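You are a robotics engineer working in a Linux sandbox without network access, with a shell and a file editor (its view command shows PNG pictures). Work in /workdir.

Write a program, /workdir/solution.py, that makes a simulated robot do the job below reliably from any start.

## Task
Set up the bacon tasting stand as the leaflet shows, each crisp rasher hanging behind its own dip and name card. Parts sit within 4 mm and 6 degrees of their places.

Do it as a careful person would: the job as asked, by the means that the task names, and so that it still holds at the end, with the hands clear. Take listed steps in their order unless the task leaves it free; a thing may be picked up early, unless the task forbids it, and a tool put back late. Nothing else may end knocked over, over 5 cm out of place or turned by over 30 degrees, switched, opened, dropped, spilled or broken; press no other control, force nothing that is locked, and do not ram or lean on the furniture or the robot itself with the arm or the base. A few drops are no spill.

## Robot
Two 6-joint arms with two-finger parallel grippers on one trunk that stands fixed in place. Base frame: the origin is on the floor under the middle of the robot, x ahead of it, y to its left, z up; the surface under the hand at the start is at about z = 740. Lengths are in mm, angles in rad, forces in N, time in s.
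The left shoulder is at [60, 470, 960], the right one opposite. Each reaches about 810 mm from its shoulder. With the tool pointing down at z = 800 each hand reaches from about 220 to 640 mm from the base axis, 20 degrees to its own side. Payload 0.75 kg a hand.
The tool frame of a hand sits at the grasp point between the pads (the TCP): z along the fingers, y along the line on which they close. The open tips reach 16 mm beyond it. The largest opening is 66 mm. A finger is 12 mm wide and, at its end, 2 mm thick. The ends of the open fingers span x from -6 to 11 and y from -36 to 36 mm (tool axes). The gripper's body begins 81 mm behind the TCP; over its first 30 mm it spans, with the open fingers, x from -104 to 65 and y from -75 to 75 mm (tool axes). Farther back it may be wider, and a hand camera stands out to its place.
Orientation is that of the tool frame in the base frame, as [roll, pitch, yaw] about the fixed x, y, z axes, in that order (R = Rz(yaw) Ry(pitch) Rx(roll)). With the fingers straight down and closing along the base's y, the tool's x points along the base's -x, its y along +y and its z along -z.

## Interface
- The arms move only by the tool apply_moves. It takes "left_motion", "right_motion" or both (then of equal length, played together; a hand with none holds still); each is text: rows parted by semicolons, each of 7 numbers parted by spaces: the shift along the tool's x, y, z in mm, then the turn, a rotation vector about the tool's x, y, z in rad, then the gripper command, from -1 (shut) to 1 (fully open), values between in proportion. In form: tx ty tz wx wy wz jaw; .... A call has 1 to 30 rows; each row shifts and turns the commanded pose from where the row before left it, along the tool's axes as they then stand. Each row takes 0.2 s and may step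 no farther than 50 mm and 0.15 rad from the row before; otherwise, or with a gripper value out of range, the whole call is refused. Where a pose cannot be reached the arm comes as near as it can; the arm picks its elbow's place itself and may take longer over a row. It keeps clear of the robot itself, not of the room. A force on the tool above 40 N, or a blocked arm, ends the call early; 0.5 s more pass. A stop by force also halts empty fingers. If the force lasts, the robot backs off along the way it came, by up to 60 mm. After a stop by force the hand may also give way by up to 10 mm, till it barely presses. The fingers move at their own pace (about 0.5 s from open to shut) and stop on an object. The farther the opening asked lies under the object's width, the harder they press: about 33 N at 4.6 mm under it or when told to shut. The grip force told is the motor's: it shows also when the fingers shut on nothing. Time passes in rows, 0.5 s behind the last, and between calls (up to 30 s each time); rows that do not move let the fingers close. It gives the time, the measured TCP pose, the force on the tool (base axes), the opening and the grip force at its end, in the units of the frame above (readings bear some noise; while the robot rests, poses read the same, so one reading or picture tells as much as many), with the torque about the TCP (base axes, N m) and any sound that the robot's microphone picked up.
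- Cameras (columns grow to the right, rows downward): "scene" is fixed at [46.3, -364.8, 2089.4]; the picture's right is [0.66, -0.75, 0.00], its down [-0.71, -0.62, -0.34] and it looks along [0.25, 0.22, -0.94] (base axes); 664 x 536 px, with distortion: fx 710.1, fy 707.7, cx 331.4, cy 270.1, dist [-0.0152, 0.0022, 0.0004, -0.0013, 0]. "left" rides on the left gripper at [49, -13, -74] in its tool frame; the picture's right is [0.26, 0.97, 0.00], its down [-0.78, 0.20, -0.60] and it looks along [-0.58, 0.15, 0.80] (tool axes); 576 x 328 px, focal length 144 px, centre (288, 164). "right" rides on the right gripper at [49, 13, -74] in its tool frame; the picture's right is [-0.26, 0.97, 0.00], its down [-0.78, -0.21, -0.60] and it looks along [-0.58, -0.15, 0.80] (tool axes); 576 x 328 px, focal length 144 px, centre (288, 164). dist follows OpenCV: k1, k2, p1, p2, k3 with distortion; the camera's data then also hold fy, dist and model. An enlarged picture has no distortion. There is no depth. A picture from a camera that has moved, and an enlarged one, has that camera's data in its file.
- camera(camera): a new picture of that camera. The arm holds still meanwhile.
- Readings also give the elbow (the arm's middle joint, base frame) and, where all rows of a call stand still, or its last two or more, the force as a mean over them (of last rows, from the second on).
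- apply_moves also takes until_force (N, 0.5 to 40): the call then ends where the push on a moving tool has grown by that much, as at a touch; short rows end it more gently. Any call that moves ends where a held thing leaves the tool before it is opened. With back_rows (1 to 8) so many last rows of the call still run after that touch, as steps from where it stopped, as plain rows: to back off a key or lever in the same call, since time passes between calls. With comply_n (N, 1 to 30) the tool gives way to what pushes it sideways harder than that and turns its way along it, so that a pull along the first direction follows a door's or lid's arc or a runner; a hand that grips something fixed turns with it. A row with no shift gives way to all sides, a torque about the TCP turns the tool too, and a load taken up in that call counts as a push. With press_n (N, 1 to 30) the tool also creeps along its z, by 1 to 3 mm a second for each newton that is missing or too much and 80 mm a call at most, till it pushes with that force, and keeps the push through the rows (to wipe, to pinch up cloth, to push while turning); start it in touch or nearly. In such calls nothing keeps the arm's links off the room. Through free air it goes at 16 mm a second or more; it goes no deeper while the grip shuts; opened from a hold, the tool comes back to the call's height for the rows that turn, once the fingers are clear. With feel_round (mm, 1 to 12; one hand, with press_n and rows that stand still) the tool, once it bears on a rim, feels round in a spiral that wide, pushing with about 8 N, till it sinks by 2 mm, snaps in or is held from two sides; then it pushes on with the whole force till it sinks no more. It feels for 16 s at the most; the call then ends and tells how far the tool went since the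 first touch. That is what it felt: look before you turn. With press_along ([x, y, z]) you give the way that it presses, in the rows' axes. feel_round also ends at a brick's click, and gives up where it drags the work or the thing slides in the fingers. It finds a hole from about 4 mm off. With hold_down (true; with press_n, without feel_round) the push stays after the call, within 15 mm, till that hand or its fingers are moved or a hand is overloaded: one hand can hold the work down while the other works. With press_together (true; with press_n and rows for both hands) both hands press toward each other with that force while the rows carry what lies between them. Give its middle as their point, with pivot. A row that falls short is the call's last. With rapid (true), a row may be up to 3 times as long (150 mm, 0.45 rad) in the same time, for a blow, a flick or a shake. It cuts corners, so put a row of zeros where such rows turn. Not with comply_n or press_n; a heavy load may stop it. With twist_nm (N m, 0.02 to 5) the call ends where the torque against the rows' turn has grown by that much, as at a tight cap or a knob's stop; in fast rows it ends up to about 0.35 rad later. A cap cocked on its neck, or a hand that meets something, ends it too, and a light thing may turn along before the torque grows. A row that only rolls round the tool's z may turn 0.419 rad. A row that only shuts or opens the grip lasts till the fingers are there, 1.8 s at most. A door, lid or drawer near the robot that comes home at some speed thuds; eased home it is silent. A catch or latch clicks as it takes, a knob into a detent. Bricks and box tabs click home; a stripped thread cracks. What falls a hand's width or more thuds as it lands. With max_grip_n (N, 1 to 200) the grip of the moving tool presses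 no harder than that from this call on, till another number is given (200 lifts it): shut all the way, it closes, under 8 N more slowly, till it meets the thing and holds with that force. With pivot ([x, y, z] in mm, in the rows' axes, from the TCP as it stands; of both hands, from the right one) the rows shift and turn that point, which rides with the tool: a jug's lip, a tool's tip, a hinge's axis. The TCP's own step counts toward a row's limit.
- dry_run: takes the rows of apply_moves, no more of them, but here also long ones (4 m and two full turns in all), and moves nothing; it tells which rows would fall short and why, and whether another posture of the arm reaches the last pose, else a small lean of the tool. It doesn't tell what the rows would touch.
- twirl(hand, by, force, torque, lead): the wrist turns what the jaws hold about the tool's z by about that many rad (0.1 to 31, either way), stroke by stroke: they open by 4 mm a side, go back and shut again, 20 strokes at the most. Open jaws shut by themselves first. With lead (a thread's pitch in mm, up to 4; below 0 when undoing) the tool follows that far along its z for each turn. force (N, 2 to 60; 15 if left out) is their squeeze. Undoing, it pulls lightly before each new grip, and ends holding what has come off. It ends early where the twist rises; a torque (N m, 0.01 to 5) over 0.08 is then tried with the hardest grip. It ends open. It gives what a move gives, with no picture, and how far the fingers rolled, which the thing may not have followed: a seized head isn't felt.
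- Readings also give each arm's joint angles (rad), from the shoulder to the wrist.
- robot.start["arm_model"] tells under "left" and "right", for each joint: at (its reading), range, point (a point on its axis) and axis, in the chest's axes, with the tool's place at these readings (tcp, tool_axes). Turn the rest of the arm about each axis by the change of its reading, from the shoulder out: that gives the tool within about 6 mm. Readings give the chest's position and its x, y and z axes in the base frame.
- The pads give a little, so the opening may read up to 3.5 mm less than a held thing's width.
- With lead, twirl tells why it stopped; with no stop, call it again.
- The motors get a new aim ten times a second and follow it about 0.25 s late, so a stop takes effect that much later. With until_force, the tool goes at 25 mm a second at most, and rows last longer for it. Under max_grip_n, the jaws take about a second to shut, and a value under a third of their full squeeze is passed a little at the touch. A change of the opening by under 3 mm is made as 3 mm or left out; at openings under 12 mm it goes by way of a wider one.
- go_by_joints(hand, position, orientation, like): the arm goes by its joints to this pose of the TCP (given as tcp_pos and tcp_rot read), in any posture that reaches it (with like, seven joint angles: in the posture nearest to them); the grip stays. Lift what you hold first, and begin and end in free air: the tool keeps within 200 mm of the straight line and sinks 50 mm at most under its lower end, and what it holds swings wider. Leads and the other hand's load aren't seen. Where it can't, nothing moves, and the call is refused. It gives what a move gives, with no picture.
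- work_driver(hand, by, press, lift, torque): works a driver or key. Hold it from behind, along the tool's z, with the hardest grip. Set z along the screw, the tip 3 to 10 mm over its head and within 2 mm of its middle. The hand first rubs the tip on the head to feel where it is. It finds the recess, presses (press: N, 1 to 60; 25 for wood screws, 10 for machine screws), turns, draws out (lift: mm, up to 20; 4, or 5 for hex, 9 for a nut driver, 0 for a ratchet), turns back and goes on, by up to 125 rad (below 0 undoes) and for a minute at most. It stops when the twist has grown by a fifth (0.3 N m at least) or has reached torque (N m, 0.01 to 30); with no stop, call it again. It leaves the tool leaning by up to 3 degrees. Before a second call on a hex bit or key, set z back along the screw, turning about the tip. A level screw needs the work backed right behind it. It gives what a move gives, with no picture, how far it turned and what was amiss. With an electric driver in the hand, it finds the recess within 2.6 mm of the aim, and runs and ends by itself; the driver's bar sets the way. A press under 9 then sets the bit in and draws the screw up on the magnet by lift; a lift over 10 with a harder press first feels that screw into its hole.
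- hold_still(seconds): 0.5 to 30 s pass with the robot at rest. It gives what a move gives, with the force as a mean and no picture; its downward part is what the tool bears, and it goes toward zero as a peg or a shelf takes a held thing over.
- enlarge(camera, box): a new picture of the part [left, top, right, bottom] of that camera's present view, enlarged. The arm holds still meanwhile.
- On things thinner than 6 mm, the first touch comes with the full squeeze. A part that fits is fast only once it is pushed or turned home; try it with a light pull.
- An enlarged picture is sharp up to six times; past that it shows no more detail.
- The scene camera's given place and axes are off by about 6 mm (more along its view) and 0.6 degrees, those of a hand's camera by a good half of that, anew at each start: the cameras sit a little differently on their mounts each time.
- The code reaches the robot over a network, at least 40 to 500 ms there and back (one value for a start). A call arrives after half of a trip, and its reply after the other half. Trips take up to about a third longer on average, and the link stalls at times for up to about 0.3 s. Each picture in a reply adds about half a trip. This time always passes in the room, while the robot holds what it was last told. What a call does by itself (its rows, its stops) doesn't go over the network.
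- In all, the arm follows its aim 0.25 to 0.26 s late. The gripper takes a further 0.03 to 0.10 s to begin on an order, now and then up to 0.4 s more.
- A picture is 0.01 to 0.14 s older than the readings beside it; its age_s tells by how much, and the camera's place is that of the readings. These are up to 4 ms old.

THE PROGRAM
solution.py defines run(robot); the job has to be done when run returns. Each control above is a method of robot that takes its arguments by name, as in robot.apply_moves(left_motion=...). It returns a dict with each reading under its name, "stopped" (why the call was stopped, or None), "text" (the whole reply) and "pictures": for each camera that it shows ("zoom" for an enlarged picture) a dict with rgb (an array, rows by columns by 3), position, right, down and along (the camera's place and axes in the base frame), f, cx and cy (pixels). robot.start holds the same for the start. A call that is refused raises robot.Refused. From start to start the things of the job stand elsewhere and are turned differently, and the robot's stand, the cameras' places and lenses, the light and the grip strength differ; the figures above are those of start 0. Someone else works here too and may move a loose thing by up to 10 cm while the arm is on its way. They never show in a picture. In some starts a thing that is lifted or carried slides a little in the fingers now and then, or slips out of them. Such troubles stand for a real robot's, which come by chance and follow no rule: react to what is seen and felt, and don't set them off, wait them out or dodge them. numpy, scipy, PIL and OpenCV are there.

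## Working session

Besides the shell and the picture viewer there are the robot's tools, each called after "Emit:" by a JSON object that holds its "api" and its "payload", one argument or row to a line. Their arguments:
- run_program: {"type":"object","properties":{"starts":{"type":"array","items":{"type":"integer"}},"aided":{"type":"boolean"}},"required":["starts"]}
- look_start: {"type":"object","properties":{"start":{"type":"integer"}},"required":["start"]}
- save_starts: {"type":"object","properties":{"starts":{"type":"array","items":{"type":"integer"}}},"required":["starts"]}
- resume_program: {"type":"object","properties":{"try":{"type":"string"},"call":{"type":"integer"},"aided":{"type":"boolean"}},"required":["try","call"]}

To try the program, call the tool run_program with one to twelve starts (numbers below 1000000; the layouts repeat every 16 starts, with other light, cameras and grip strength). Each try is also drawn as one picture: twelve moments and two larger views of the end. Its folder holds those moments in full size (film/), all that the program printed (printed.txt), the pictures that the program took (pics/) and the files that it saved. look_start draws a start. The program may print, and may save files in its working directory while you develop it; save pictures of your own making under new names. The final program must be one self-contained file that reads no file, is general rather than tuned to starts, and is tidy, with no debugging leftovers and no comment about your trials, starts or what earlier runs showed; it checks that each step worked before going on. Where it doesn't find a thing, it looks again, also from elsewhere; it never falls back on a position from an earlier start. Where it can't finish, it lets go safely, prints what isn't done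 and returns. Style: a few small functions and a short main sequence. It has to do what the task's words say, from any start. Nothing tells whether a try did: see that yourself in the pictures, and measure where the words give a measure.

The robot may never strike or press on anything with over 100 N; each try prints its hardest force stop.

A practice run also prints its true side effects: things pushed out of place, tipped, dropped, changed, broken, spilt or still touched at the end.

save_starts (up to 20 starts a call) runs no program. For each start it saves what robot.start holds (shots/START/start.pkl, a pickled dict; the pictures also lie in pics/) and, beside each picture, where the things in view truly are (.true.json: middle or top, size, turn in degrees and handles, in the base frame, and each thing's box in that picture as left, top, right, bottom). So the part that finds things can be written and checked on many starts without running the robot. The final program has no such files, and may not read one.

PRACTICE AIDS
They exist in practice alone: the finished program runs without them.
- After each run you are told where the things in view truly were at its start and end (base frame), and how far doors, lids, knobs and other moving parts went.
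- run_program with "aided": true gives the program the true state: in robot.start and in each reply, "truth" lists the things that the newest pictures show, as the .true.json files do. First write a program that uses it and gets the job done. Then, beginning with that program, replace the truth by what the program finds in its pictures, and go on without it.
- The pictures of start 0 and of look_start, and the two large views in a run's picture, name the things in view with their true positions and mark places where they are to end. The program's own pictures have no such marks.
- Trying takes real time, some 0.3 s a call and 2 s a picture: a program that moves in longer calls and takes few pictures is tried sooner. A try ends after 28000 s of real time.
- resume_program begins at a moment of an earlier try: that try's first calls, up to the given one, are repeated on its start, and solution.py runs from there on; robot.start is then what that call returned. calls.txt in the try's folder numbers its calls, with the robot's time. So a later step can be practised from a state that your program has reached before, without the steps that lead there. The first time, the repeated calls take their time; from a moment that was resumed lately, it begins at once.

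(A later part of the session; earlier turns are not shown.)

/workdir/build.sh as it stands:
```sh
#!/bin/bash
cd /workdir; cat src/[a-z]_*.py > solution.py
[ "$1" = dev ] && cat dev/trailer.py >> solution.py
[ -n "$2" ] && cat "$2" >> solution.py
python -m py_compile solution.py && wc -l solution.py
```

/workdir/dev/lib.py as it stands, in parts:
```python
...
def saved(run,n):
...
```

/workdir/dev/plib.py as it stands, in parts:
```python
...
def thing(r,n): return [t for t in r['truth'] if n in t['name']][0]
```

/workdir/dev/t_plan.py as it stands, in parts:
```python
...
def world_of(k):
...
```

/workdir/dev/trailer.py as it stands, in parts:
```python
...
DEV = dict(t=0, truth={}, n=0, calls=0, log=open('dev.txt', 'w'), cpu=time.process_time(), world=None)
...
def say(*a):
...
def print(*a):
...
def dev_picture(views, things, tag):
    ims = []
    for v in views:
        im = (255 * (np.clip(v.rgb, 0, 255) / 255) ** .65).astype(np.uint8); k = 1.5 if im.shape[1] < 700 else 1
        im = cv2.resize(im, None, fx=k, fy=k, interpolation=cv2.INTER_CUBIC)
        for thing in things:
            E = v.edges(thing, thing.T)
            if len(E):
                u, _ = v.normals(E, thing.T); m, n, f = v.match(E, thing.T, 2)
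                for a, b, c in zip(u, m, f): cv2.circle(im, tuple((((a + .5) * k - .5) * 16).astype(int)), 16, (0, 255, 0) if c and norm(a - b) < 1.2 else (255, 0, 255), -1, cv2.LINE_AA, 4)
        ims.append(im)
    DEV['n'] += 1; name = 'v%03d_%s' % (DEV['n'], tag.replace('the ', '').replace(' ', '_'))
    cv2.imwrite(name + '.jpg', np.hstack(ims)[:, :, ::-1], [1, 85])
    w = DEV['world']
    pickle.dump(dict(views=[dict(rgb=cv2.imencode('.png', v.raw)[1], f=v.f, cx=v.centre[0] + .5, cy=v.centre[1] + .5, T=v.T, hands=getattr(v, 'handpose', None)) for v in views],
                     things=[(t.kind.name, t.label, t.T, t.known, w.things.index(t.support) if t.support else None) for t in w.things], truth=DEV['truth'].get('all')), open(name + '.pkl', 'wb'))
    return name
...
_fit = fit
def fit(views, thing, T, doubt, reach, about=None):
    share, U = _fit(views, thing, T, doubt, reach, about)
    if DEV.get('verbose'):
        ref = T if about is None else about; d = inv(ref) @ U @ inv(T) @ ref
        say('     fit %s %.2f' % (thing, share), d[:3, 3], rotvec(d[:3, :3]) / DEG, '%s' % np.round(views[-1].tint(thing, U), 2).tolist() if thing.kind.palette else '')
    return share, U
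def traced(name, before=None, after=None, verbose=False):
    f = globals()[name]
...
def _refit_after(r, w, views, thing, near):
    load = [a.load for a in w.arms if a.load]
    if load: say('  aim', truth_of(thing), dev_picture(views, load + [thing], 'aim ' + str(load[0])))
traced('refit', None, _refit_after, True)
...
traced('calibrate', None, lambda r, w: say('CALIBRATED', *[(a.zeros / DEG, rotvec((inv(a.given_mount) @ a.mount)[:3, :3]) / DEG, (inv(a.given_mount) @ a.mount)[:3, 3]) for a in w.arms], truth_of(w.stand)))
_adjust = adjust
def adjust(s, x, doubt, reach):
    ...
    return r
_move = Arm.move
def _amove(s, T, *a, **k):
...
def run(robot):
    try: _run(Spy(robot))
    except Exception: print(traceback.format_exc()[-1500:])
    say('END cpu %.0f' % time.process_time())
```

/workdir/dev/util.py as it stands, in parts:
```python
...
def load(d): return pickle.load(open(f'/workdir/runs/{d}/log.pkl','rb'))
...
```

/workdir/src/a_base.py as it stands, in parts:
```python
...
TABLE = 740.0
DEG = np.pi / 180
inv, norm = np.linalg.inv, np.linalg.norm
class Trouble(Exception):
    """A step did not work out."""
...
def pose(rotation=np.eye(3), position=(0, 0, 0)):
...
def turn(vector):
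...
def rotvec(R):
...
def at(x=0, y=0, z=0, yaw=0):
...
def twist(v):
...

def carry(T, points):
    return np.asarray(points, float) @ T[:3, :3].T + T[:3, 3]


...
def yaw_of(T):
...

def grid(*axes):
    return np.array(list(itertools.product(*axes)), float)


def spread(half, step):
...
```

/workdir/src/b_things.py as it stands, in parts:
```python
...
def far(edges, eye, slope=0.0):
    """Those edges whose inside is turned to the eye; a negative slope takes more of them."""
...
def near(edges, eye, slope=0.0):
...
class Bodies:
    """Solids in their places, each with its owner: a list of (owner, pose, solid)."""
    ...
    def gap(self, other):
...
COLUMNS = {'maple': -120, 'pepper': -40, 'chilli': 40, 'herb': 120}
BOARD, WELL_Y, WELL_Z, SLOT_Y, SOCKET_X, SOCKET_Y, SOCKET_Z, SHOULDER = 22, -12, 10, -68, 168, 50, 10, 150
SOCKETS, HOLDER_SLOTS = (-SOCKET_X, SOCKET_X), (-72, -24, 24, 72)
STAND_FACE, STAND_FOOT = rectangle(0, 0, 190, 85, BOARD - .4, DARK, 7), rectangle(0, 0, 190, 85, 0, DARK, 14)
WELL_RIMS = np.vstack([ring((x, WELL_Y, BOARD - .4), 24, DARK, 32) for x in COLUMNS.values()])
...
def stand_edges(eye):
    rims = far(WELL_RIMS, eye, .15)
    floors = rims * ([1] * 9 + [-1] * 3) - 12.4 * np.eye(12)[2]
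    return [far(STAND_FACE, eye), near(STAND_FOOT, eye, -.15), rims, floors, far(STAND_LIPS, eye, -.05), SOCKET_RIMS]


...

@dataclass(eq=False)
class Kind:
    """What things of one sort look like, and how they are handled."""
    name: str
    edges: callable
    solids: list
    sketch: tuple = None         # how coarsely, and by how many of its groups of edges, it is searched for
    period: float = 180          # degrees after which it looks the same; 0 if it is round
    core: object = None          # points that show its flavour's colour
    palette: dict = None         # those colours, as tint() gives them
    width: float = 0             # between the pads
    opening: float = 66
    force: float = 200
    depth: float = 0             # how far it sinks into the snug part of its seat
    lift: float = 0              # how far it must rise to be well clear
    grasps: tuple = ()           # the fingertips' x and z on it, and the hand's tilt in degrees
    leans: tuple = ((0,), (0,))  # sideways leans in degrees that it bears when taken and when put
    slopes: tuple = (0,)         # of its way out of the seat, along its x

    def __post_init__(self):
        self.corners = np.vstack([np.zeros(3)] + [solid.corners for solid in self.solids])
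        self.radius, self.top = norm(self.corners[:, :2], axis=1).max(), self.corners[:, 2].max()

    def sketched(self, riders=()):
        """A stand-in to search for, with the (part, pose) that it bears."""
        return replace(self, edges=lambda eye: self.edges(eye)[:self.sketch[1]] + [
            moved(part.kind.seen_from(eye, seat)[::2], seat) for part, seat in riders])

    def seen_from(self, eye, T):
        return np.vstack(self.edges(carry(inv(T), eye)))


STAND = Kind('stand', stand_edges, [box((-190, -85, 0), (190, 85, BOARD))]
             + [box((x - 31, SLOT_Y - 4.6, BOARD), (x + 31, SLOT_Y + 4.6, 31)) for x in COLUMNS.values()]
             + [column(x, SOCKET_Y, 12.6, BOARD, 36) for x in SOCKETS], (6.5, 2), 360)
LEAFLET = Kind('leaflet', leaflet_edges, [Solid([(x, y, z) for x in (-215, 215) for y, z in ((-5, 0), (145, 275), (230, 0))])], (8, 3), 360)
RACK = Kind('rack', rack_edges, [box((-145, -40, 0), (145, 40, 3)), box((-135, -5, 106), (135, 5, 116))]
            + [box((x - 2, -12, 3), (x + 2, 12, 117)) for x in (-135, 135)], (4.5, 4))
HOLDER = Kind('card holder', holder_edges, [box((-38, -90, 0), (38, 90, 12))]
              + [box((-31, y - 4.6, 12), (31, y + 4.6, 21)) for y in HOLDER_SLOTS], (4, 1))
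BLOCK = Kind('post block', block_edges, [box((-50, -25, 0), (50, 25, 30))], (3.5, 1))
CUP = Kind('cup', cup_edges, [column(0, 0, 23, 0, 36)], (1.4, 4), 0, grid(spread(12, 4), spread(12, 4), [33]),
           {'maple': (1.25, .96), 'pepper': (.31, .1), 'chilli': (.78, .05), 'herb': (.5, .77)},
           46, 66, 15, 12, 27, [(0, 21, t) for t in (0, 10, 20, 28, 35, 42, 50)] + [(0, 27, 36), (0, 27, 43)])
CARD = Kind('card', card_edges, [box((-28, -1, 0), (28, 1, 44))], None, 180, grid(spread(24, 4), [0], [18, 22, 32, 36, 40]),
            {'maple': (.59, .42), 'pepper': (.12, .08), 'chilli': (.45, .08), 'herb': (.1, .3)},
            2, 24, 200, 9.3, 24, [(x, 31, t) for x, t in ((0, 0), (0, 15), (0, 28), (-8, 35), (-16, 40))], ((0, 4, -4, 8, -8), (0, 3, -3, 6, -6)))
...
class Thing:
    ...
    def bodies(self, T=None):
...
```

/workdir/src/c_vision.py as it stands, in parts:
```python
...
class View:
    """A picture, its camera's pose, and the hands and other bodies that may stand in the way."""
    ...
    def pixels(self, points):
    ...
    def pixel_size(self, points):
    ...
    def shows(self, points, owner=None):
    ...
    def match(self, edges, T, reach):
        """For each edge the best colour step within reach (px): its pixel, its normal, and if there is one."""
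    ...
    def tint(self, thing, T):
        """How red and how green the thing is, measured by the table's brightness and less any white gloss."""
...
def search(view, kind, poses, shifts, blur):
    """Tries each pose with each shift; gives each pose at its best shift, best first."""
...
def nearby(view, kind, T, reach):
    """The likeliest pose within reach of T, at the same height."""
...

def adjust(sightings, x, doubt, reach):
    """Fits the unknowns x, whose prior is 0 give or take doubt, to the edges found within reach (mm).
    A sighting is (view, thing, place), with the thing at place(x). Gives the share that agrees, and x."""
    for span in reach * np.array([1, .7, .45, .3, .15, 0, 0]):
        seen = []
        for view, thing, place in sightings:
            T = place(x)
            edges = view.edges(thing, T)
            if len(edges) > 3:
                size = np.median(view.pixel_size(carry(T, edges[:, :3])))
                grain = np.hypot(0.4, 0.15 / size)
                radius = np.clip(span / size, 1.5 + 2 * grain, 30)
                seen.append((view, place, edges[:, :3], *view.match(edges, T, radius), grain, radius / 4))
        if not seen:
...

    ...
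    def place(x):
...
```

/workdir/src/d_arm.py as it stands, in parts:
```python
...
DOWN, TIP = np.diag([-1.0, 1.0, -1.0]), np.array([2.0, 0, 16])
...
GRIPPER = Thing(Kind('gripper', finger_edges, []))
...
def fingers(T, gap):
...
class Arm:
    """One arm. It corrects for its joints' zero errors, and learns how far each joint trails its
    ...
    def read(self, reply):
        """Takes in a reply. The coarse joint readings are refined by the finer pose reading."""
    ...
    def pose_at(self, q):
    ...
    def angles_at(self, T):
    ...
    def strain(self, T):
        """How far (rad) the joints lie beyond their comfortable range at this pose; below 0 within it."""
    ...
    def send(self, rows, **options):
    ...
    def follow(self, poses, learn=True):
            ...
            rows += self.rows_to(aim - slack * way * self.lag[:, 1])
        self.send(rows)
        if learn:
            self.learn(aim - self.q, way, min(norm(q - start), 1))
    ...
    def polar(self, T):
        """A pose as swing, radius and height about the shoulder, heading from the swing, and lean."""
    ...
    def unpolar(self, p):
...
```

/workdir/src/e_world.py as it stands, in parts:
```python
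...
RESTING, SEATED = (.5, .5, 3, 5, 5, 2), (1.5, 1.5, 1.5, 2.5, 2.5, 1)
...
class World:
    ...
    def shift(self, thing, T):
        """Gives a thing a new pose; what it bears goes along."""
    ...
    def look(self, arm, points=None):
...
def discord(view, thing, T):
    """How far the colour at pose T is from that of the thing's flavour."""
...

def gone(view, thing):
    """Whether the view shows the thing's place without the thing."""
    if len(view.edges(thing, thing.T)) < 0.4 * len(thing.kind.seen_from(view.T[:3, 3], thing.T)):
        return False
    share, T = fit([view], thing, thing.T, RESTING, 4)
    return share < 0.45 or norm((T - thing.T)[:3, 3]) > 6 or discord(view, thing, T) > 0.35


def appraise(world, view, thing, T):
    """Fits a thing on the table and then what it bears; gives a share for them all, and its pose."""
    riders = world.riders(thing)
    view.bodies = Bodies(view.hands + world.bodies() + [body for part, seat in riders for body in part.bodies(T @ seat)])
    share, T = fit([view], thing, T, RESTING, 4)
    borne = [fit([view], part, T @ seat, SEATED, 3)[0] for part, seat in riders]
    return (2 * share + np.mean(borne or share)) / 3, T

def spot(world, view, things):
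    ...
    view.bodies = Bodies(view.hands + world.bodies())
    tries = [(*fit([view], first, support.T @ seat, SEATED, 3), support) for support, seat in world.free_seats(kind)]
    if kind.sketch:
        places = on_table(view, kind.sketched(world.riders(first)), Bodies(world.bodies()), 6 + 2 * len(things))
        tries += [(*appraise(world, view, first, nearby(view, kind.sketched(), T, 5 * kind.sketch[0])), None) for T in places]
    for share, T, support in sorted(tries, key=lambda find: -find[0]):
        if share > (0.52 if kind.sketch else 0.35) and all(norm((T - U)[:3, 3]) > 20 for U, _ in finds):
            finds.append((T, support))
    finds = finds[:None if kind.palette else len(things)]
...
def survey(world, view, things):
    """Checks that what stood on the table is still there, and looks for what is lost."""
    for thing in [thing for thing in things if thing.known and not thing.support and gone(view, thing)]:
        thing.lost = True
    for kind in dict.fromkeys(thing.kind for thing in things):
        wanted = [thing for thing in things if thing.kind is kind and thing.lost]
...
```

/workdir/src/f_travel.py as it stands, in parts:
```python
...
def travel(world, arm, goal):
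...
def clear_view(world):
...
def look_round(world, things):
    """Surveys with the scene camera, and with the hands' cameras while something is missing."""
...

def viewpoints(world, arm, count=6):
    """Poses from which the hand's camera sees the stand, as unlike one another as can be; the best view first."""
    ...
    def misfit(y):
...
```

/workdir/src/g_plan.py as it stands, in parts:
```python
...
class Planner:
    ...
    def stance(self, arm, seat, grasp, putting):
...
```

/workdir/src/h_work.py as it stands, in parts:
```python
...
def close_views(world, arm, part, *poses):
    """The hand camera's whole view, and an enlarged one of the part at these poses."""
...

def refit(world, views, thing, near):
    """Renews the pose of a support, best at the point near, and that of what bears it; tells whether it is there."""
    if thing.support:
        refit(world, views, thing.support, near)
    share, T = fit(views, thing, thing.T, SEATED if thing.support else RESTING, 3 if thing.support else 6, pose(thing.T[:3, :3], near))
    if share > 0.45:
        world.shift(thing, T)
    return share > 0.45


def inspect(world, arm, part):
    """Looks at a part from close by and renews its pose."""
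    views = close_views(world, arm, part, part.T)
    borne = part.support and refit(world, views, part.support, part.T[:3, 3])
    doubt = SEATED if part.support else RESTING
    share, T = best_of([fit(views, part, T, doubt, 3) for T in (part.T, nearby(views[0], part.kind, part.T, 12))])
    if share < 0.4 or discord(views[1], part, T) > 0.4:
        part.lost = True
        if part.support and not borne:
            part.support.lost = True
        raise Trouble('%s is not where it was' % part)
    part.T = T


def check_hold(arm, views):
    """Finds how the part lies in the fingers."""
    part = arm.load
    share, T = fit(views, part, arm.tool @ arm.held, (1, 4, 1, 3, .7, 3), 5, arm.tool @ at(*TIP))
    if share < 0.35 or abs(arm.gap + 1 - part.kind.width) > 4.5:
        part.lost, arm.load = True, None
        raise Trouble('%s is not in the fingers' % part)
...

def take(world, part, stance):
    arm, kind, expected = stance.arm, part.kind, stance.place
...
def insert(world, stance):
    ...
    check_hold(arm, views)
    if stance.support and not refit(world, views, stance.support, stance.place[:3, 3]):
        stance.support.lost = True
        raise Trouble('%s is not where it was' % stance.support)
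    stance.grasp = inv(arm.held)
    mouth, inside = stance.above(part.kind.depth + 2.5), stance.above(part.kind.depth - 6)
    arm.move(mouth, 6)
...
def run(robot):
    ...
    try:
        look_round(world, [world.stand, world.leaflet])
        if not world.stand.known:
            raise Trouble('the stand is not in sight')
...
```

View /workdir/runs/019_start0/v041_survey.jpg

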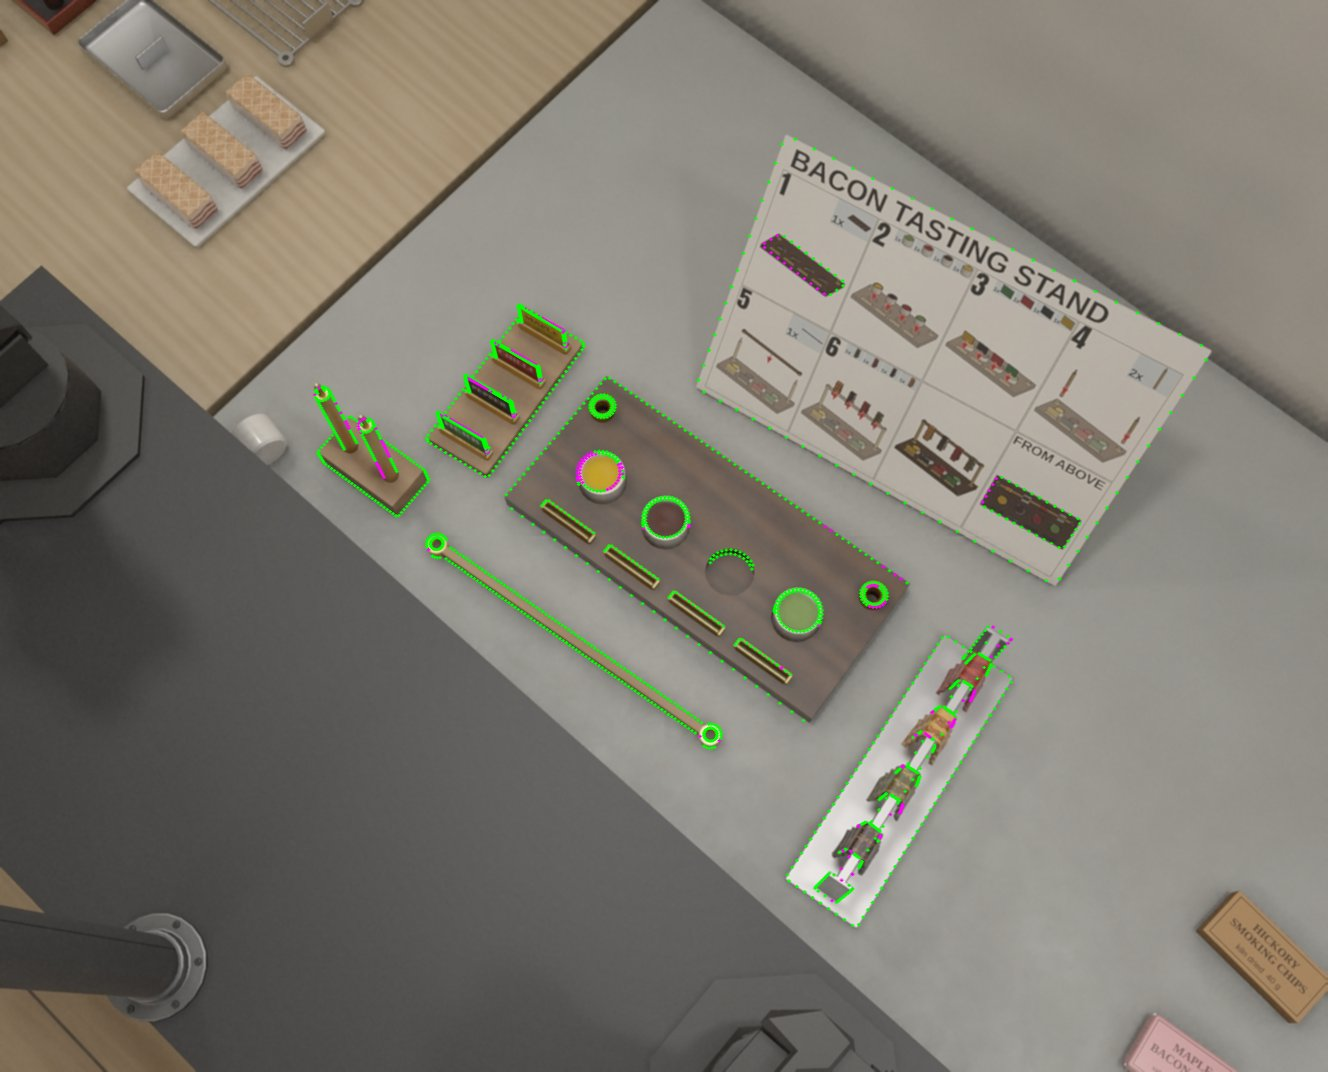

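```bash
cd /workdir && grep REPLY runs/019_start0/dev.txt | cut -c1-600; cd dev && python - <<'E'
from lib import *
v,things,truth=saved('019_start0',41)
for t in truth: print(t)
L=load('006_start10')
print(np.array([p['position'] for p in L if p['cam']!='scene'][::2]).round(0).tolist())
E
cat t_survey.py s4.py t_plan.py
```

```text
 750.6 #323 REPLY stopped in row 10 (left hand): the held thing left the tool; the commanded pose is now the measured one ['stopped in row 10 (left hand): the held thing left the tool; the commanded pose is now the measured one']
{'name': 'walnut tasting stand', 'centre': [418.0, -85.0, 758.0], 'size': [380.0, 170.0, 36.0], 'yaw': -86.0, 'tilt': 0, 'foot_top_z': [740.0, 776.0]}
{'name': 'brass post', 'centre': [254.0, 251.0, 829.0], 'size': [14.0, 14.0, 171.0], 'yaw': -85.0, 'tilt': 0, 'foot_top_z': [744.0, 915.0]}
{'name': 'brass post', 'centre': [258.0, 198.0, 829.0], 'size': [14.0, 14.0, 171.0], 'yaw': -85.0, 'tilt': 0, 'foot_top_z': [744.0, 915.0]}
{'name': 'bacon rail', 'centre': [256.0, -50.0, 747.0], 'size': [358.0, 20.0, 14.0], 'yaw': 96.0, 'tilt': 0, 'foot_top_z': [740.0, 754.0]}
{'name': 'crisp maple rasher', 'centre': [397.0, -377.0, 815.0], 'size': [30.0, 34.0, 88.0], 'yaw': 7.0, 'tilt': 0, 'foot_top_z': [771.0, 859.0]}
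{'name': 'mustard cup', 'centre': [398.0, 34.0, 766.0], 'size': [46.0, 46.0, 36.0], 'yaw': 65.0, 'tilt': 0, 'foot_top_z': [748.0, 784.0]}
{'name': 'maple name card', 'centre': [481.0, 194.0, 774.0], 'size': [56.0, 2.0, 44.0], 'yaw': -81.0, 'tilt': 0, 'foot_top_z': [752.0, 796.0]}
{'name': 'crisp pepper rasher', 'centre': [274.0, -391.0, 815.0], 'size': [30.0, 34.0, 88.0], 'yaw': 7.0, 'tilt': 0, 'foot_top_z': [771.0, 859.0]}
{'name': 'barbecue sauce cup', 'centre': [404.0, -46.0, 766.0], 'size': [46.0, 46.0, 36.0], 'yaw': -173.0, 'tilt': 0, 'foot_top_z': [748.0, 784.0]}
{'name': 'pepper name card', 'centre': [386.0, 180.0, 774.0], 'size': [56.0, 2.0, 44.0], 'yaw': -81.0, 'tilt': 0, 'foot_top_z': [752.0, 796.0]}
{'name': 'crisp chilli rasher', 'centre': [458.0, -370.0, 815.0], 'size': [30.0, 34.0, 88.0], 'yaw': 7.0, 'tilt': 0, 'foot_top_z': [771.0, 859.0]}
{'name': 'ketchup cup', 'centre': [197.0, 330.0, 763.0], 'size': [46.0, 46.0, 36.0], 'yaw': -10.0, 'tilt': 90, 'foot_top_z': [731.0, 795.0]}
{'name': 'chilli name card', 'centre': [434.0, 187.0, 774.0], 'size': [56.0, 2.0, 44.0], 'yaw': -81.0, 'tilt': 0, 'foot_top_z': [752.0, 796.0]}
{'name': 'crisp herb rasher', 'centre': [335.0, -384.0, 815.0], 'size': [30.0, 34.0, 88.0], 'yaw': 7.0, 'tilt': 0, 'foot_top_z': [771.0, 859.0]}
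{'name': 'herb dip cup', 'centre': [417.0, -206.0, 766.0], 'size': [46.0, 46.0, 36.0], 'yaw': 138.0, 'tilt': 0, 'foot_top_z': [748.0, 784.0]}
{'name': 'herb name card', 'centre': [339.0, 173.0, 774.0], 'size': [56.0, 2.0, 44.0], 'yaw': -81.0, 'tilt': 0, 'foot_top_z': [752.0, 796.0]}
[[432.0, -70.0, 979.0], [381.0, -136.0, 955.0], [444.0, -216.0, 1072.0], [322.0, -160.0, 1028.0], [448.0, -108.0, 1037.0], [325.0, -50.0, 1058.0], [327.0, -51.0, 1057.0], [320.0, -54.0, 1066.0], [482.0, -152.0, 962.0], [327.0, -156.0, 1037.0], [364.0, -161.0, 965.0], [396.0, -76.0, 1054.0], [406.0, -133.0, 1024.0], [452.0, -67.0, 1062.0], [457.0, -67.0, 1053.0], [454.0, -70.0, 1063.0], [428.0, -140.0, 952.0], [385.0, -192.0, 975.0], [419.0, -70.0, 1034.0], [399.0, -286.0, 999.0], [459.0, -194.0, 1065.0], [365.0, -231.0, 1024.0], [367.0, -233.0, 1022.0], [361.0, -234.0, 1027.0], [417.0, -53.0, 900.0], [448.0, -134.0, 962.0], [415.0, -136.0, 986.0], [388.0, -110.0, 929.0], [320.0, -9.0, 1035.0], [371.0, 72.0, 1044.0], [454.0, 229.0, 1022.0], [318.0, 26.0, 980.0], [379.0, 85.0, 1042.0], [471.0, 65.0, 920.0], [470.0, 64.0, 906.0], [471.0, 66.0, 920.0], [310.0, 183.0, 1011.0], [333.0, 66.0, 1009.0], [406.0, 76.0, 1035.0], [470.0, 158.0, 1044.0], [353.0, 203.0, 1011.0], [355.0, 244.0, 1019.0], [355.0, 243.0, 1016.0], [353.0, 250.0, 1016.0], [366.0, 49.0, 1043.0], [396.0, 20.0, 928.0], [365.0, 116.0, 1007.0], [411.0, 88.0, 1063.0], [346.0, 68.0, 1025.0], [318.0, 36.0, 1031.0], [318.0, 36.0, 1028.0], [318.0, 41.0, 1037.0], [390.0, -18.0, 912.0], [455.0, 116.0, 1015.0], [344.0, 75.0, 900.0], [333.0, 78.0, 1018.0]]
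from s4 import *
import sys
class Rob:
    def __init__(s,k):s.start=pickle.load(open(f'../shots/{k}/start.pkl','rb'))
for k in M:
    if str(k) not in sys.argv[1:]:continue
    w=World(Rob(k));rng=np.random.default_rng(k);v=View(M[k][0],at(*rng.normal(0,1.5,3))@M[k][1]);t0=time.time();survey(w,v,w.things);t1=time.time()-t0
    L=truth_things(k);msg=''
    for t in w.things:
        if not t.known:msg+=' MISSING '+str(t);continue
        c=[norm((t.T-u.T)[:3,3]) for u in L if u.kind is t.kind and (u.label==t.label or t.kind is POST)]
        if c and min(c)>6:msg+=' %s off %.0f'%(t,min(c))
    v.bodies=Bodies(w.bodies())
    print(k,'%.1fs'%t1,msg,'gone:',[str(t) for t in w.things if t.known and not t.support and gone(v,t)],'discord %.2f'%max(discord(v,t,t.T) for t in w.things if t.known),flush=True)
    pickle.dump(w.fixtures[1].T,open('../tmp/leaf%d.pkl'%k,'wb'))
    sheet([crop(v,t,t.T,(300,300),label=str(t)[4:]) for t in w.things[2:5]+w.steps[1]+w.steps[4][:2] if t.known],9,'s%d'%k)
from lib import *
M=pickle.load(open('../tmp/mos.pkl','rb'))
from v9 import frames
def P(t,dz=0): return at(*t['centre'][:2],t['foot_top_z'][0]+dz,t['yaw']*DEG)
NAMES={CUP:dict(maple='mustard cup',pepper='barbecue sauce cup',chilli='ketchup cup',herb='herb dip cup'),CARD:{f:f+' name card' for f in COLUMNS},RASHER:{f:'crisp %s rasher'%f for f in COLUMNS}}
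def TT(kind,label,T):
    t=Thing(kind,label);t.T=T;t.lost=False;return t
def truth_things(k):
    tr=M[k][2];H,B,R=frames(tr);L=[TT(STAND,'',P(tr['walnut tasting stand'])),TT(HOLDER,'',H),TT(BLOCK,'',B),TT(RACK,'',R),TT(RAIL,'',P(tr['bacon rail']))]
    for kind,N in NAMES.items():L+=[TT(kind,f,P(tr[n],85*(kind is RASHER))) for f,n in N.items() if n in tr]
    return L+[TT(POST,'',P(t)) for n,t in tr.items() if 'post' in n]
if __name__=='__main__':
  res={};ims=[]
  for k in M:
    L=truth_things(k);v=View(M[k][0],M[k][1],[b for t in L for b in t.bodies()])
    for t in L:
        if t.kind is STAND:continue
        sh,T=fit([v],t,t.T,(.5,.5,1.5,2,2,.7),2.5);d=(inv(t.T)@T)[:3,3]
        res.setdefault((t.kind.name,t.label),[]).append(np.r_[sh,d,v.tint(t,T) if t.kind.palette else [0]*3])
        if t.kind in(RASHER,CARD) and k in(0,13,10) and t.label in('pepper','maple'):ims.append(crop(v,t,T,(280,280)))
  for n,r in res.items():
    r=np.array(r);print(n,'share %.2f %.2f'%(r[:,0].min(),r[:,0].mean()),r[:,1:4].mean(0),r[:,1:4].std(0),'tint',r[:,4:].min(0),r[:,4:].mean(0),r[:,4:].max(0))
  sheet(ims,6)
from s4 import *
import sys,json,os
class Rob:
    def __init__(s,k):s.start=pickle.load(open(f'../shots/{k}/start.pkl','rb'))
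def world_of(k):
    w=World(Rob(k));L=truth_things(k)
    for t in w.things:
        if t.kind is LEAFLET:t.T=pickle.load(open('../tmp/leaf%d.pkl'%k,'rb'))
        else:
            u=[u for u in L if u.kind is t.kind and (u.label==t.label or t.kind is POST)][0];L.remove(u);t.T=u.T
        t.lost=False
    return w
if __name__=='__main__':
  for k in map(int,sys.argv[1:]):
    w=world_of(k);msg='';t0=time.time()
    for step in w.steps:
        queue=list(step);fails=0
        queue.sort(key=lambda p:-norm((w.stand.T@p.goal)[:2,3]-p.T[:2,3]))
        while queue and fails<6:
            p=queue.pop(0)
            try:
                m=''
                for leg in range(3):
                    a,b=Planner(w,p).first_leg();p.T,p.support=b.place,b.support
                    m+=' %s%d(%.1f+%.1f)'%(a.arm.side[0].upper(),round(np.arccos(-a.grasp[2,2])/DEG),a.cost,b.cost)
                    if w.is_placed(p):break
                msg+=' |'+p.label[:2]+m
            except Trouble as e:msg+=' | NO '+p.label;queue.append(p);fails+=1
        msg+='\n   '
    print(k,'%.0fs'%(time.time()-t0),msg.rstrip(),flush=True)
```

```bash
cd /workdir && python - <<'E'
import re
def sub(f,a,b,n=1):
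    s=open(f).read(); assert s.count(a)>=1,(f,a); open(f,'w').write(s.replace(a,b) if n==0 else s.replace(a,b,n))
s=open('src/c_vision.py').read()
s=s[:s.index('def adjust(')]+'''@dataclass
class Fit:
    share: float                 # of the edges that agree
    T: np.ndarray
    certainty: np.ndarray        # the information matrix of a twist of the pose


def fit(views, thing, T, doubt, reach, about=None):
    """Fits a pose to the edges found within reach (mm). It is good to doubt beforehand:
    turns in degrees, then shifts, on its own axes or those of about."""
    about = T if about is None else about
    rest, doubt, x = inv(about) @ T, np.multiply(doubt, [DEG] * 3 + [1] * 3), np.zeros(6)
    for span in reach * np.array([1, .7, .45, .3, .15, 0, 0]):
        seen = []
        for view in views:
            edges = view.edges(thing, T)
            if len(edges) > 3:
                size = np.median(view.pixel_size(carry(T, edges[:, :3])))
                grain = np.hypot(0.4, 0.15 / size)
                radius = np.clip(span / size, 1.5 + 2 * grain, 30)
                seen.append((view, carry(rest, edges[:, :3]), *view.match(edges, T, radius), grain, radius / 4))
        if not seen:
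            return Fit(0.0, T, np.zeros((6, 6)))

        def errors(x):
            U = about @ twist(x)
            return np.concatenate([np.sum((view.pixels(carry(U, p)) - m) * n, 1) for view, p, m, n, *_ in seen])
        found, grain, scale, count = np.hstack([np.broadcast_arrays(*s[4:], s[4].sum()) for s in seen])
        error = errors(x)
        jacobian = np.stack([errors(x + d) - error for d in np.eye(6) * 1e-5], 1) / 1e-5
        for _ in range(3):
            weighted = jacobian.T * found / (1 + (error / scale) ** 2) / (grain ** 2 * np.maximum(1, count / 25))
            x = x - np.linalg.solve(weighted @ jacobian + np.diag(doubt ** -2.0), weighted @ error + x / doubt ** 2)
            error = errors(x)
        T = about @ twist(x) @ rest
    return Fit(np.sum(found * (abs(error) < 2.5 * grain)) / (len(found) + 5), T, weighted @ jacobian)


def best_of(fits):
    return max(fits, key=lambda found: found.share)
'''
open('src/c_vision.py','w').write(s)
sub('src/a_base.py','''def carry(''','''def untwist(T):
    return np.r_[rotvec(T[:3, :3]), T[:3, 3]]


def carry(''')
sub('src/a_base.py','''def grid(''','''def levelled(T, z=TABLE):
    return at(*T[:2, 3], z, yaw_of(T))


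def grid(''')
sub('src/b_things.py','22, -12, 10, -68','22, -12, 8, -68')
sub('src/b_things.py','''    floors = rims * ([1] * 9 + [-1] * 3) - 12.4 * np.eye(12)[2]
    return [far(STAND_FACE, eye), near(STAND_FOOT, eye, -.15), rims, floors,''','''    floors = rims * ([1] * 9 + [-1] * 3) - 13.2 * np.eye(12)[2]
    rims = WELL_RIMS if norm(eye) < 400 else rims
    return [far(STAND_FACE, eye), near(STAND_FOOT, eye, -.15), rims, floors,''')
sub('src/b_things.py','46, 66, 15, 12, 27,','46, 66, 15, 14, 29,')
sub('src/e_world.py','''    share, T = fit([view], thing, thing.T, RESTING, 4)
    return share < 0.45 or norm((T - thing.T)[:3, 3]) > 6 or discord(view, thing, T) > 0.35''','''    found = fit([view], thing, thing.T, RESTING, 4)
    return found.share < 0.45 or norm((found.T - thing.T)[:3, 3]) > 6 or discord(view, thing, found.T) > 0.35''')
sub('src/e_world.py','''    share, T = fit([view], thing, T, RESTING, 4)
    borne = [fit([view], part, T @ seat, SEATED, 3)[0] for part, seat in riders]
    return (2 * share + np.mean(borne or share)) / 3, T''','''    found = fit([view], thing, T, RESTING, 4)
    borne = [fit([view], part, found.T @ seat, SEATED, 3).share for part, seat in riders]
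    return replace(found, share=(2 * found.share + np.mean(borne or found.share)) / 3)''')
sub('src/e_world.py','and then what it bears; gives a share for them all, and its pose.','and then what it bears; the share is for them all.')
sub('src/e_world.py','[(*fit([view], first, support.T @ seat, SEATED, 3), support)','[(fit([view], first, support.T @ seat, SEATED, 3), support)')
sub('src/e_world.py','[(*appraise(','[(appraise(')
sub('src/e_world.py','''    for share, T, support in sorted(tries, key=lambda find: -find[0]):
        if share > (0.52 if kind.sketch else 0.35) and all(norm((T - U)[:3, 3]) > 20 for U, _ in finds):
            finds.append((T, support))''','''    for found, support in sorted(tries, key=lambda tried: -tried[0].share):
        if found.share > (0.52 if kind.sketch else 0.35) and all(norm((found.T - T)[:3, 3]) > 20 for T, _ in finds):
            finds.append((found.T, support))''')
s=open('src/f_travel.py').read()
s=s[:s.index('def viewpoints(')]+'''LOOSE = (5, 5, 5, 30, 30, 30)
STAND_HALVES = [grid((0, x), (-95, 95), (0, 36)) for x in (-200, 200)]


def viewpoints(world, arm, count=8):
    """Poses from which the hand's camera sees the stand well, as unlike one another as can be; the highest first."""
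    swing, obstacles, good = arm.polar(world.stand.T)[0], world.obstacles(), []
    view, rim = View(arm.lens, arm.mount, fingers(np.eye(4), 66)), carry(world.stand.T, STAND_FACE[:, :3])
    for p in np.random.default_rng(0).uniform([swing - .5, 260, -100, -1.4, -.5, -.7], [swing + .5, 680, 40, 1.4, .5, .3], (1500, 6)):
        T = arm.unpolar(p)
        if arm.strain(T) < -0.1:
            good.append((view.shows(carry(inv(T), rim)).mean() / norm((T @ arm.mount - world.stand.T)[:3, 3]), T, arm.angles_at(T)))
    good = [found for found in sorted(good, key=lambda found: -found[0])[:len(good) // 3] if Bodies(arm.bodies(found[1], 66)).gap(obstacles) > 40]
    picks = sorted(good, key=lambda found: -found[1][2, 3])[:1]
    while 0 < len(picks) < count:
        picks.append(max(good, key=lambda found: min(norm(found[2] - pick[2]) for pick in picks)))
    return [T for _, T, _ in picks]


def lock_on(view, stand):
    """The stand's pose in a view from a camera that may be aimed some degrees amiss."""
    found = fit([view], stand, stand.T, LOOSE, 8)
    if found.share < 0.8:
        poses = [view.T @ pose(turn(aim)) @ inv(view.T) @ stand.T for aim in grid(*[spread(6, 3) * DEG] * 3)]
        likely = search(view, STAND, poses, grid(spread(32, 4), spread(32, 4), [0]), 3)[:6]
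        found = best_of([found] + [fit([view], stand, T, LOOSE, 10) for T in likely])
    return found.T


def sighting(views, thing, T, predict):
    """The weighted misfit of predict(x), a thing's pose from the camera, to what the views show; none if they show little."""
    found = fit(views, thing, T, LOOSE, 4)
    doubt = inv(found.certainty + 1e-6 * np.eye(6)) + np.diag([.1 * DEG] * 3 + [.4] * 3) ** 2
    back, weight = inv(found.T) @ views[0].T, inv(np.linalg.cholesky(doubt))
    return [lambda x: weight @ untwist(back @ predict(x))] * int(found.share > 0.6)


def calibrate(world):
    """Fits the stand's pose, the cameras' true places and the joints' zero errors to looks at the stand."""
    doubt = np.r_[.02, 15, 15, [.01] * 3, 6, 6, 10, ([.03] * 6 + [.006] * 3 + [4] * 3) * 2]
    x, scene, rough = 0 * doubt, clear_view(world), levelled(world.stand.T)

    def stand(x):
        return rough @ at(x[1], x[2], 0, x[0])

    def look_at_stand(arm, own):
        T = lock_on(world.look(arm), world.stand)
        views, q = [world.look(arm, carry(T, half)) for half in STAND_HALVES], arm.q
        return sighting(views, world.stand, T, lambda x: inv(arm.pose_at(q + x[own][:6]) @ arm.given_mount @ twist(x[own][6:])) @ stand(x))

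    def look_at_fingers(arm, own):
        view = world.look(arm, carry(arm.tool, grid((-20, 20), (-55, 55), (-20, 20))))
        return sighting([view], GRIPPER, arm.tool, lambda x: inv(arm.given_mount @ twist(x[own][6:])))
    misfits = sighting([scene], world.stand, world.stand.T, lambda x: inv(scene.T @ twist(x[3:9])) @ stand(x))
    for arm, own in zip(world.arms, (slice(9, 21), slice(21, 33))):
        misfits, good = misfits + look_at_fingers(arm, own), 0
        for T in viewpoints(world, arm):
            travel(world, arm, T)
            fresh = look_at_stand(arm, own)
            misfits, good = misfits + fresh, good + len(fresh)
            x = least_squares(lambda x: np.concatenate([x / doubt] + [misfit(x) for misfit in misfits]), x,
                              x_scale=doubt, loss='soft_l1', f_scale=2, max_nfev=10).x
            arm.zeros, arm.mount = x[own][:6], arm.given_mount @ twist(x[own][6:])
            scene.T, was = world.scene_pose @ inv(twist(x[3:9])) , scene.T
'''
open('tmp/draft.py','w').write(s)
E
```

```text
(no output)
```

```bash
cd /workdir && python - <<'E'
def sub(f,a,b,n=1):
    s=open(f).read(); assert s.count(a)>=1,(f,a); open(f,'w').write(s.replace(a,b) if n==0 else s.replace(a,b,n))
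s=open('tmp/draft.py').read()
s=s[:s.index("            scene.T, was =")]+'''            world.stand.T = stand(x)
        if good < 4:
            raise Trouble('the %s camera does not find the stand' % arm.side)
    world.scene_pose = scene.T @ twist(x[3:9])
    for thing in world.things[1:]:
        if not thing.support:
            world.shift(thing, levelled(world.scene_pose @ inv(scene.T) @ thing.T))
'''
open('src/f_travel.py','w').write(s)
sub('src/e_world.py','''def gone(view, thing):
    """Whether the view shows the thing's place without the thing."""
    if len(view.edges(thing, thing.T)) < 0.4 * len(thing.kind.seen_from(view.T[:3, 3], thing.T)):
        return False
    found = fit([view], thing, thing.T, RESTING, 4)
    return found.share < 0.45 or norm((found.T - thing.T)[:3, 3]) > 6 or discord(view, thing, found.T) > 0.35
''','''def recheck(world, view, thing):
    """Renews the pose of a thing on the table if its place is in view; it is lost if it is not there."""
    if len(view.edges(thing, thing.T)) > 0.4 * len(thing.kind.seen_from(view.T[:3, 3], thing.T)):
        found = fit([view], thing, levelled(thing.T), RESTING, 4)
        thing.lost = found.share < 0.5 or norm((found.T - thing.T)[:2, 3]) > 6 or discord(view, thing, found.T) > 0.35
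        world.shift(thing, found.T)
''')
sub('src/e_world.py','''    for thing in [thing for thing in things if thing.known and not thing.support and gone(view, thing)]:
        thing.lost = True
''','''    for thing in things:
        if thing.known and not thing.support:
            recheck(world, view, thing)
''')
s=open('src/h_work.py').read()
a=s.index('def refit(');b=s.index('def take(')
s=s[:a]+'''def refit(world, views, thing, near):
    """Renews the pose of a thing and of what bears it, best at the point near; what is not there is lost."""
    if thing.support:
        refit(world, views, thing.support, near)
    T, doubt = (thing.T, SEATED) if thing.support else (levelled(thing.T, thing.T[2, 3]), RESTING)
    found = fit(views, thing, T, doubt, 3, pose(T[:3, :3], near))
    if found.share < 0.8:
        found = best_of([found, fit(views, thing, nearby(views[0], thing.kind, T, 12), doubt, 3, pose(T[:3, :3], near))])
    if found.share < 0.45:
        thing.lost = True
        raise Trouble('%s is not where it was' % thing)
    world.shift(thing, found.T)


def inspect(world, arm, part):
    """Looks at a part from close by and renews its pose."""
    refit(world, close_views(world, arm, part, part.T), part, part.T[:3, 3])


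def check_hold(arm, views):
    """Finds how the part lies in the fingers."""
    part = arm.load
    found = fit(views, part, arm.tool @ arm.held, (1, 4, 1, 3, .7, 3), 5, arm.tool @ at(*TIP))
    if found.share < 0.35 or abs(arm.gap + 1 - part.kind.width) > 4.5:
        part.lost, arm.load = True, None
        raise Trouble('%s is not in the fingers' % part)
    part.T, arm.held = found.T, inv(arm.tool) @ found.T


'''+s[b:]
s=s.replace('''    if stance.support and not refit(world, views, stance.support, stance.place[:3, 3]):
        stance.support.lost = True
        raise Trouble('%s is not where it was' % stance.support)
''','''    if stance.support:
        refit(world, views, stance.support, stance.place[:3, 3])
''')
s=s.replace("part.kind.depth + 2.5","part.kind.depth + 4")
s=s.replace('''        look_round(world, [world.stand, world.leaflet])
''','''        survey(world, clear_view(world), world.things)
''')
open('src/h_work.py','w').write(s)

t=open('dev/trailer.py').read()
t=t.replace('''    share, U = _fit(views, thing, T, doubt, reach, about)
''','''    r = _fit(views, thing, T, doubt, reach, about); share, U = r.share, r.T
''').replace("    return share, U\n","    return r\n")
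t=t.replace(""", '%s' % np.round(views[-1].tint(thing, U), 2).tolist() if thing.kind.palette else '')""",")")
a=t.index('_adjust = adjust');b=t.index('_move = Arm.move')
t=t[:a]+'''_sighting = sighting
DEV['sight'] = []
def sighting(views, thing, T, predict):
    f = _fit(views, thing, T, LOOSE, 4); old = thing.T; thing.T = f.T; d = inv(old) @ f.T
    say('  cal %s %.2f' % (thing, f.share), d[:3, 3], rotvec(d[:3, :3]) / DEG, 'cam', views[0].T[:3, 3], 'f', [round(v.f) for v in views], dev_picture(views, [thing], 'cal') if DEV.get('calpics') else ''); thing.T = old
    DEV['sight'].append((thing.kind.name, f.share, inv(views[0].T) @ f.T, f.certainty, [(a.q, a.given_mount) for a in DEV['world'].arms], views[0].T))
    return _sighting(views, thing, T, predict)
_learn = Arm.learn
DEV['servo'] = []
_follow = Arm.follow
def _afollow(s, poses, learn=True):
    rec = dict(side=s.side, t=DEV['t'], start=s.q.copy(), want=s.angles_at(poses[-1]) - s.zeros, lag=s.lag.copy(), load=str(s.load), learn=learn, n=len(poses), before=s.angles_at(s.command))
    _follow(s, poses, learn); rec.update(q=s.q.copy(), cmd=s.angles_at(s.command), aim=s.aim, way=s.way); DEV['servo'].append(rec)
Arm.follow = _afollow
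'''+t[b:]
t=t.replace("    say('END cpu","    pickle.dump(dict(servo=DEV['servo'], sight=DEV['sight'], truth=DEV['truth'].get('all')), open('log.pkl', 'wb'))\n    say('END cpu")
t=t.replace("""    if load: say('  aim',""","""    if load and thing.kind is not load[0].kind: say('  aim',""")
open('dev/trailer.py','w').write(t)
sub('src/d_arm.py',"        self.send(rows)\n        if learn:","        self.aim, self.way = aim, way\n        self.send(rows)\n        if learn:")
E
cat > dev/only.py <<'E'

DEV['calpics']=True
_do=do_step
def do_step(w,step):
    if step[0].kind in (CUP,):_do(w,step)
E
./build.sh dev dev/only.py; cd dev; cat > t_view.py <<'E'
from t_plan import *
for k in map(int,sys.argv[1:]):
    w=world_of(k);t0=time.time()
    for a in w.arms:
        V=viewpoints(w,a);print(k,a.side,len(V),'%.1fs'%(time.time()-t0))
        if k==0:
            for T in V:print('   ',(T@a.mount)[:3,3],a.angles_at(T),'%.2f'%View(a.lens,T@a.mount,fingers(T,66)).shows(carry(w.stand.T,STAND_FACE[:,:3])).mean())
E
python t_view.py 0 1 5 8 10 13
```

```text
1359 solution.py
0 left 8 0.5s
    [ 177.09  193.52 1024.43] [-1.21 -0.26  2.21  0.47  0.59 -0.58] 0.97
    [403.03 269.83 914.03] [-0.43  0.24  2.06 -1.14  0.72  2.44] 1.00
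    [ 397.19  142.02 1000.16] [-0.74  0.89  0.72 -0.28  2.    0.46] 0.85
    [ 45.34 110.56 949.67] [-1.75  0.03  2.28  1.18  0.81 -2.59] 1.00
    [251.46 -98.47 908.64] [-1.26  0.88  0.92  0.5   1.15 -1.64] 0.69
    [324.84 367.15 999.87] [-0.48  0.01  2.04 -0.03  1.18  1.05] 1.00
    [311.32 -33.88 909.52] [-1.11  0.76  1.12  0.11  0.68  0.06] 0.54
    [397.05  50.96 891.82] [-0.86  0.68  1.36 -0.65  0.68  1.55] 0.63
0 right 8 0.9s
    [ 366.59 -303.96 1060.47] [ 0.65 -0.09  1.93 -0.12  0.89 -1.18] 0.90
    [ 223.52 -228.59  923.1 ] [ 1.05 -0.09  2.47 -1.12  0.6   2.16] 0.62
    [367.15 -83.97 993.13] [0.79 0.74 0.95 0.06 1.78 1.  ] 0.63
    [ 212.86 -188.03  991.34] [ 0.82 -0.1   2.28  0.44  0.66  0.92] 0.82
    [ 444.46 -109.69  970.2 ] [ 0.75  0.92  0.64  0.25  1.66 -0.95] 0.54
    [ 344.64 -266.7   902.08] [ 0.5   0.18  2.19  1.13  0.71 -2.28] 0.67
    [ 240.51 -184.24 1050.72] [ 1.16  0.14  1.72 -0.51  1.37  0.04] 0.77
    [385.34 -15.12 899.25] [ 0.96  0.68  1.36 -0.65  0.68  1.55] 0.41
1 left 8 0.5s
1 right 8 1.0s
5 left 8 0.5s
5 right 8 1.0s
8 left 8 0.5s
8 right 8 1.0s
10 left 8 0.5s
10 right 8 1.0s
13 left 8 0.5s
13 right 8 1.0s
```

```bash
cd /workdir && sed -i 's/\.mean() \/ norm((T @ arm.mount - world.stand.T)\[:3, 3\]), T/.mean() \/ norm((T @ arm.mount - world.stand.T)[:3, 3]) ** 1.5, T/' src/f_travel.py && cat > dev/only.py <<'E'

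DEV['calpics']=True;DEV['troubles']=0
_let=let_go
def let_go(w):
    DEV['troubles']+=1
    if DEV['troubles']>2:raise RuntimeError('enough')
    _let(w)
_do=do_step
def do_step(w,step):
    if step[0].kind in (CUP,CARD):_do(w,step)
E
./build.sh dev dev/only.py
```

```text
1364 solution.py
```

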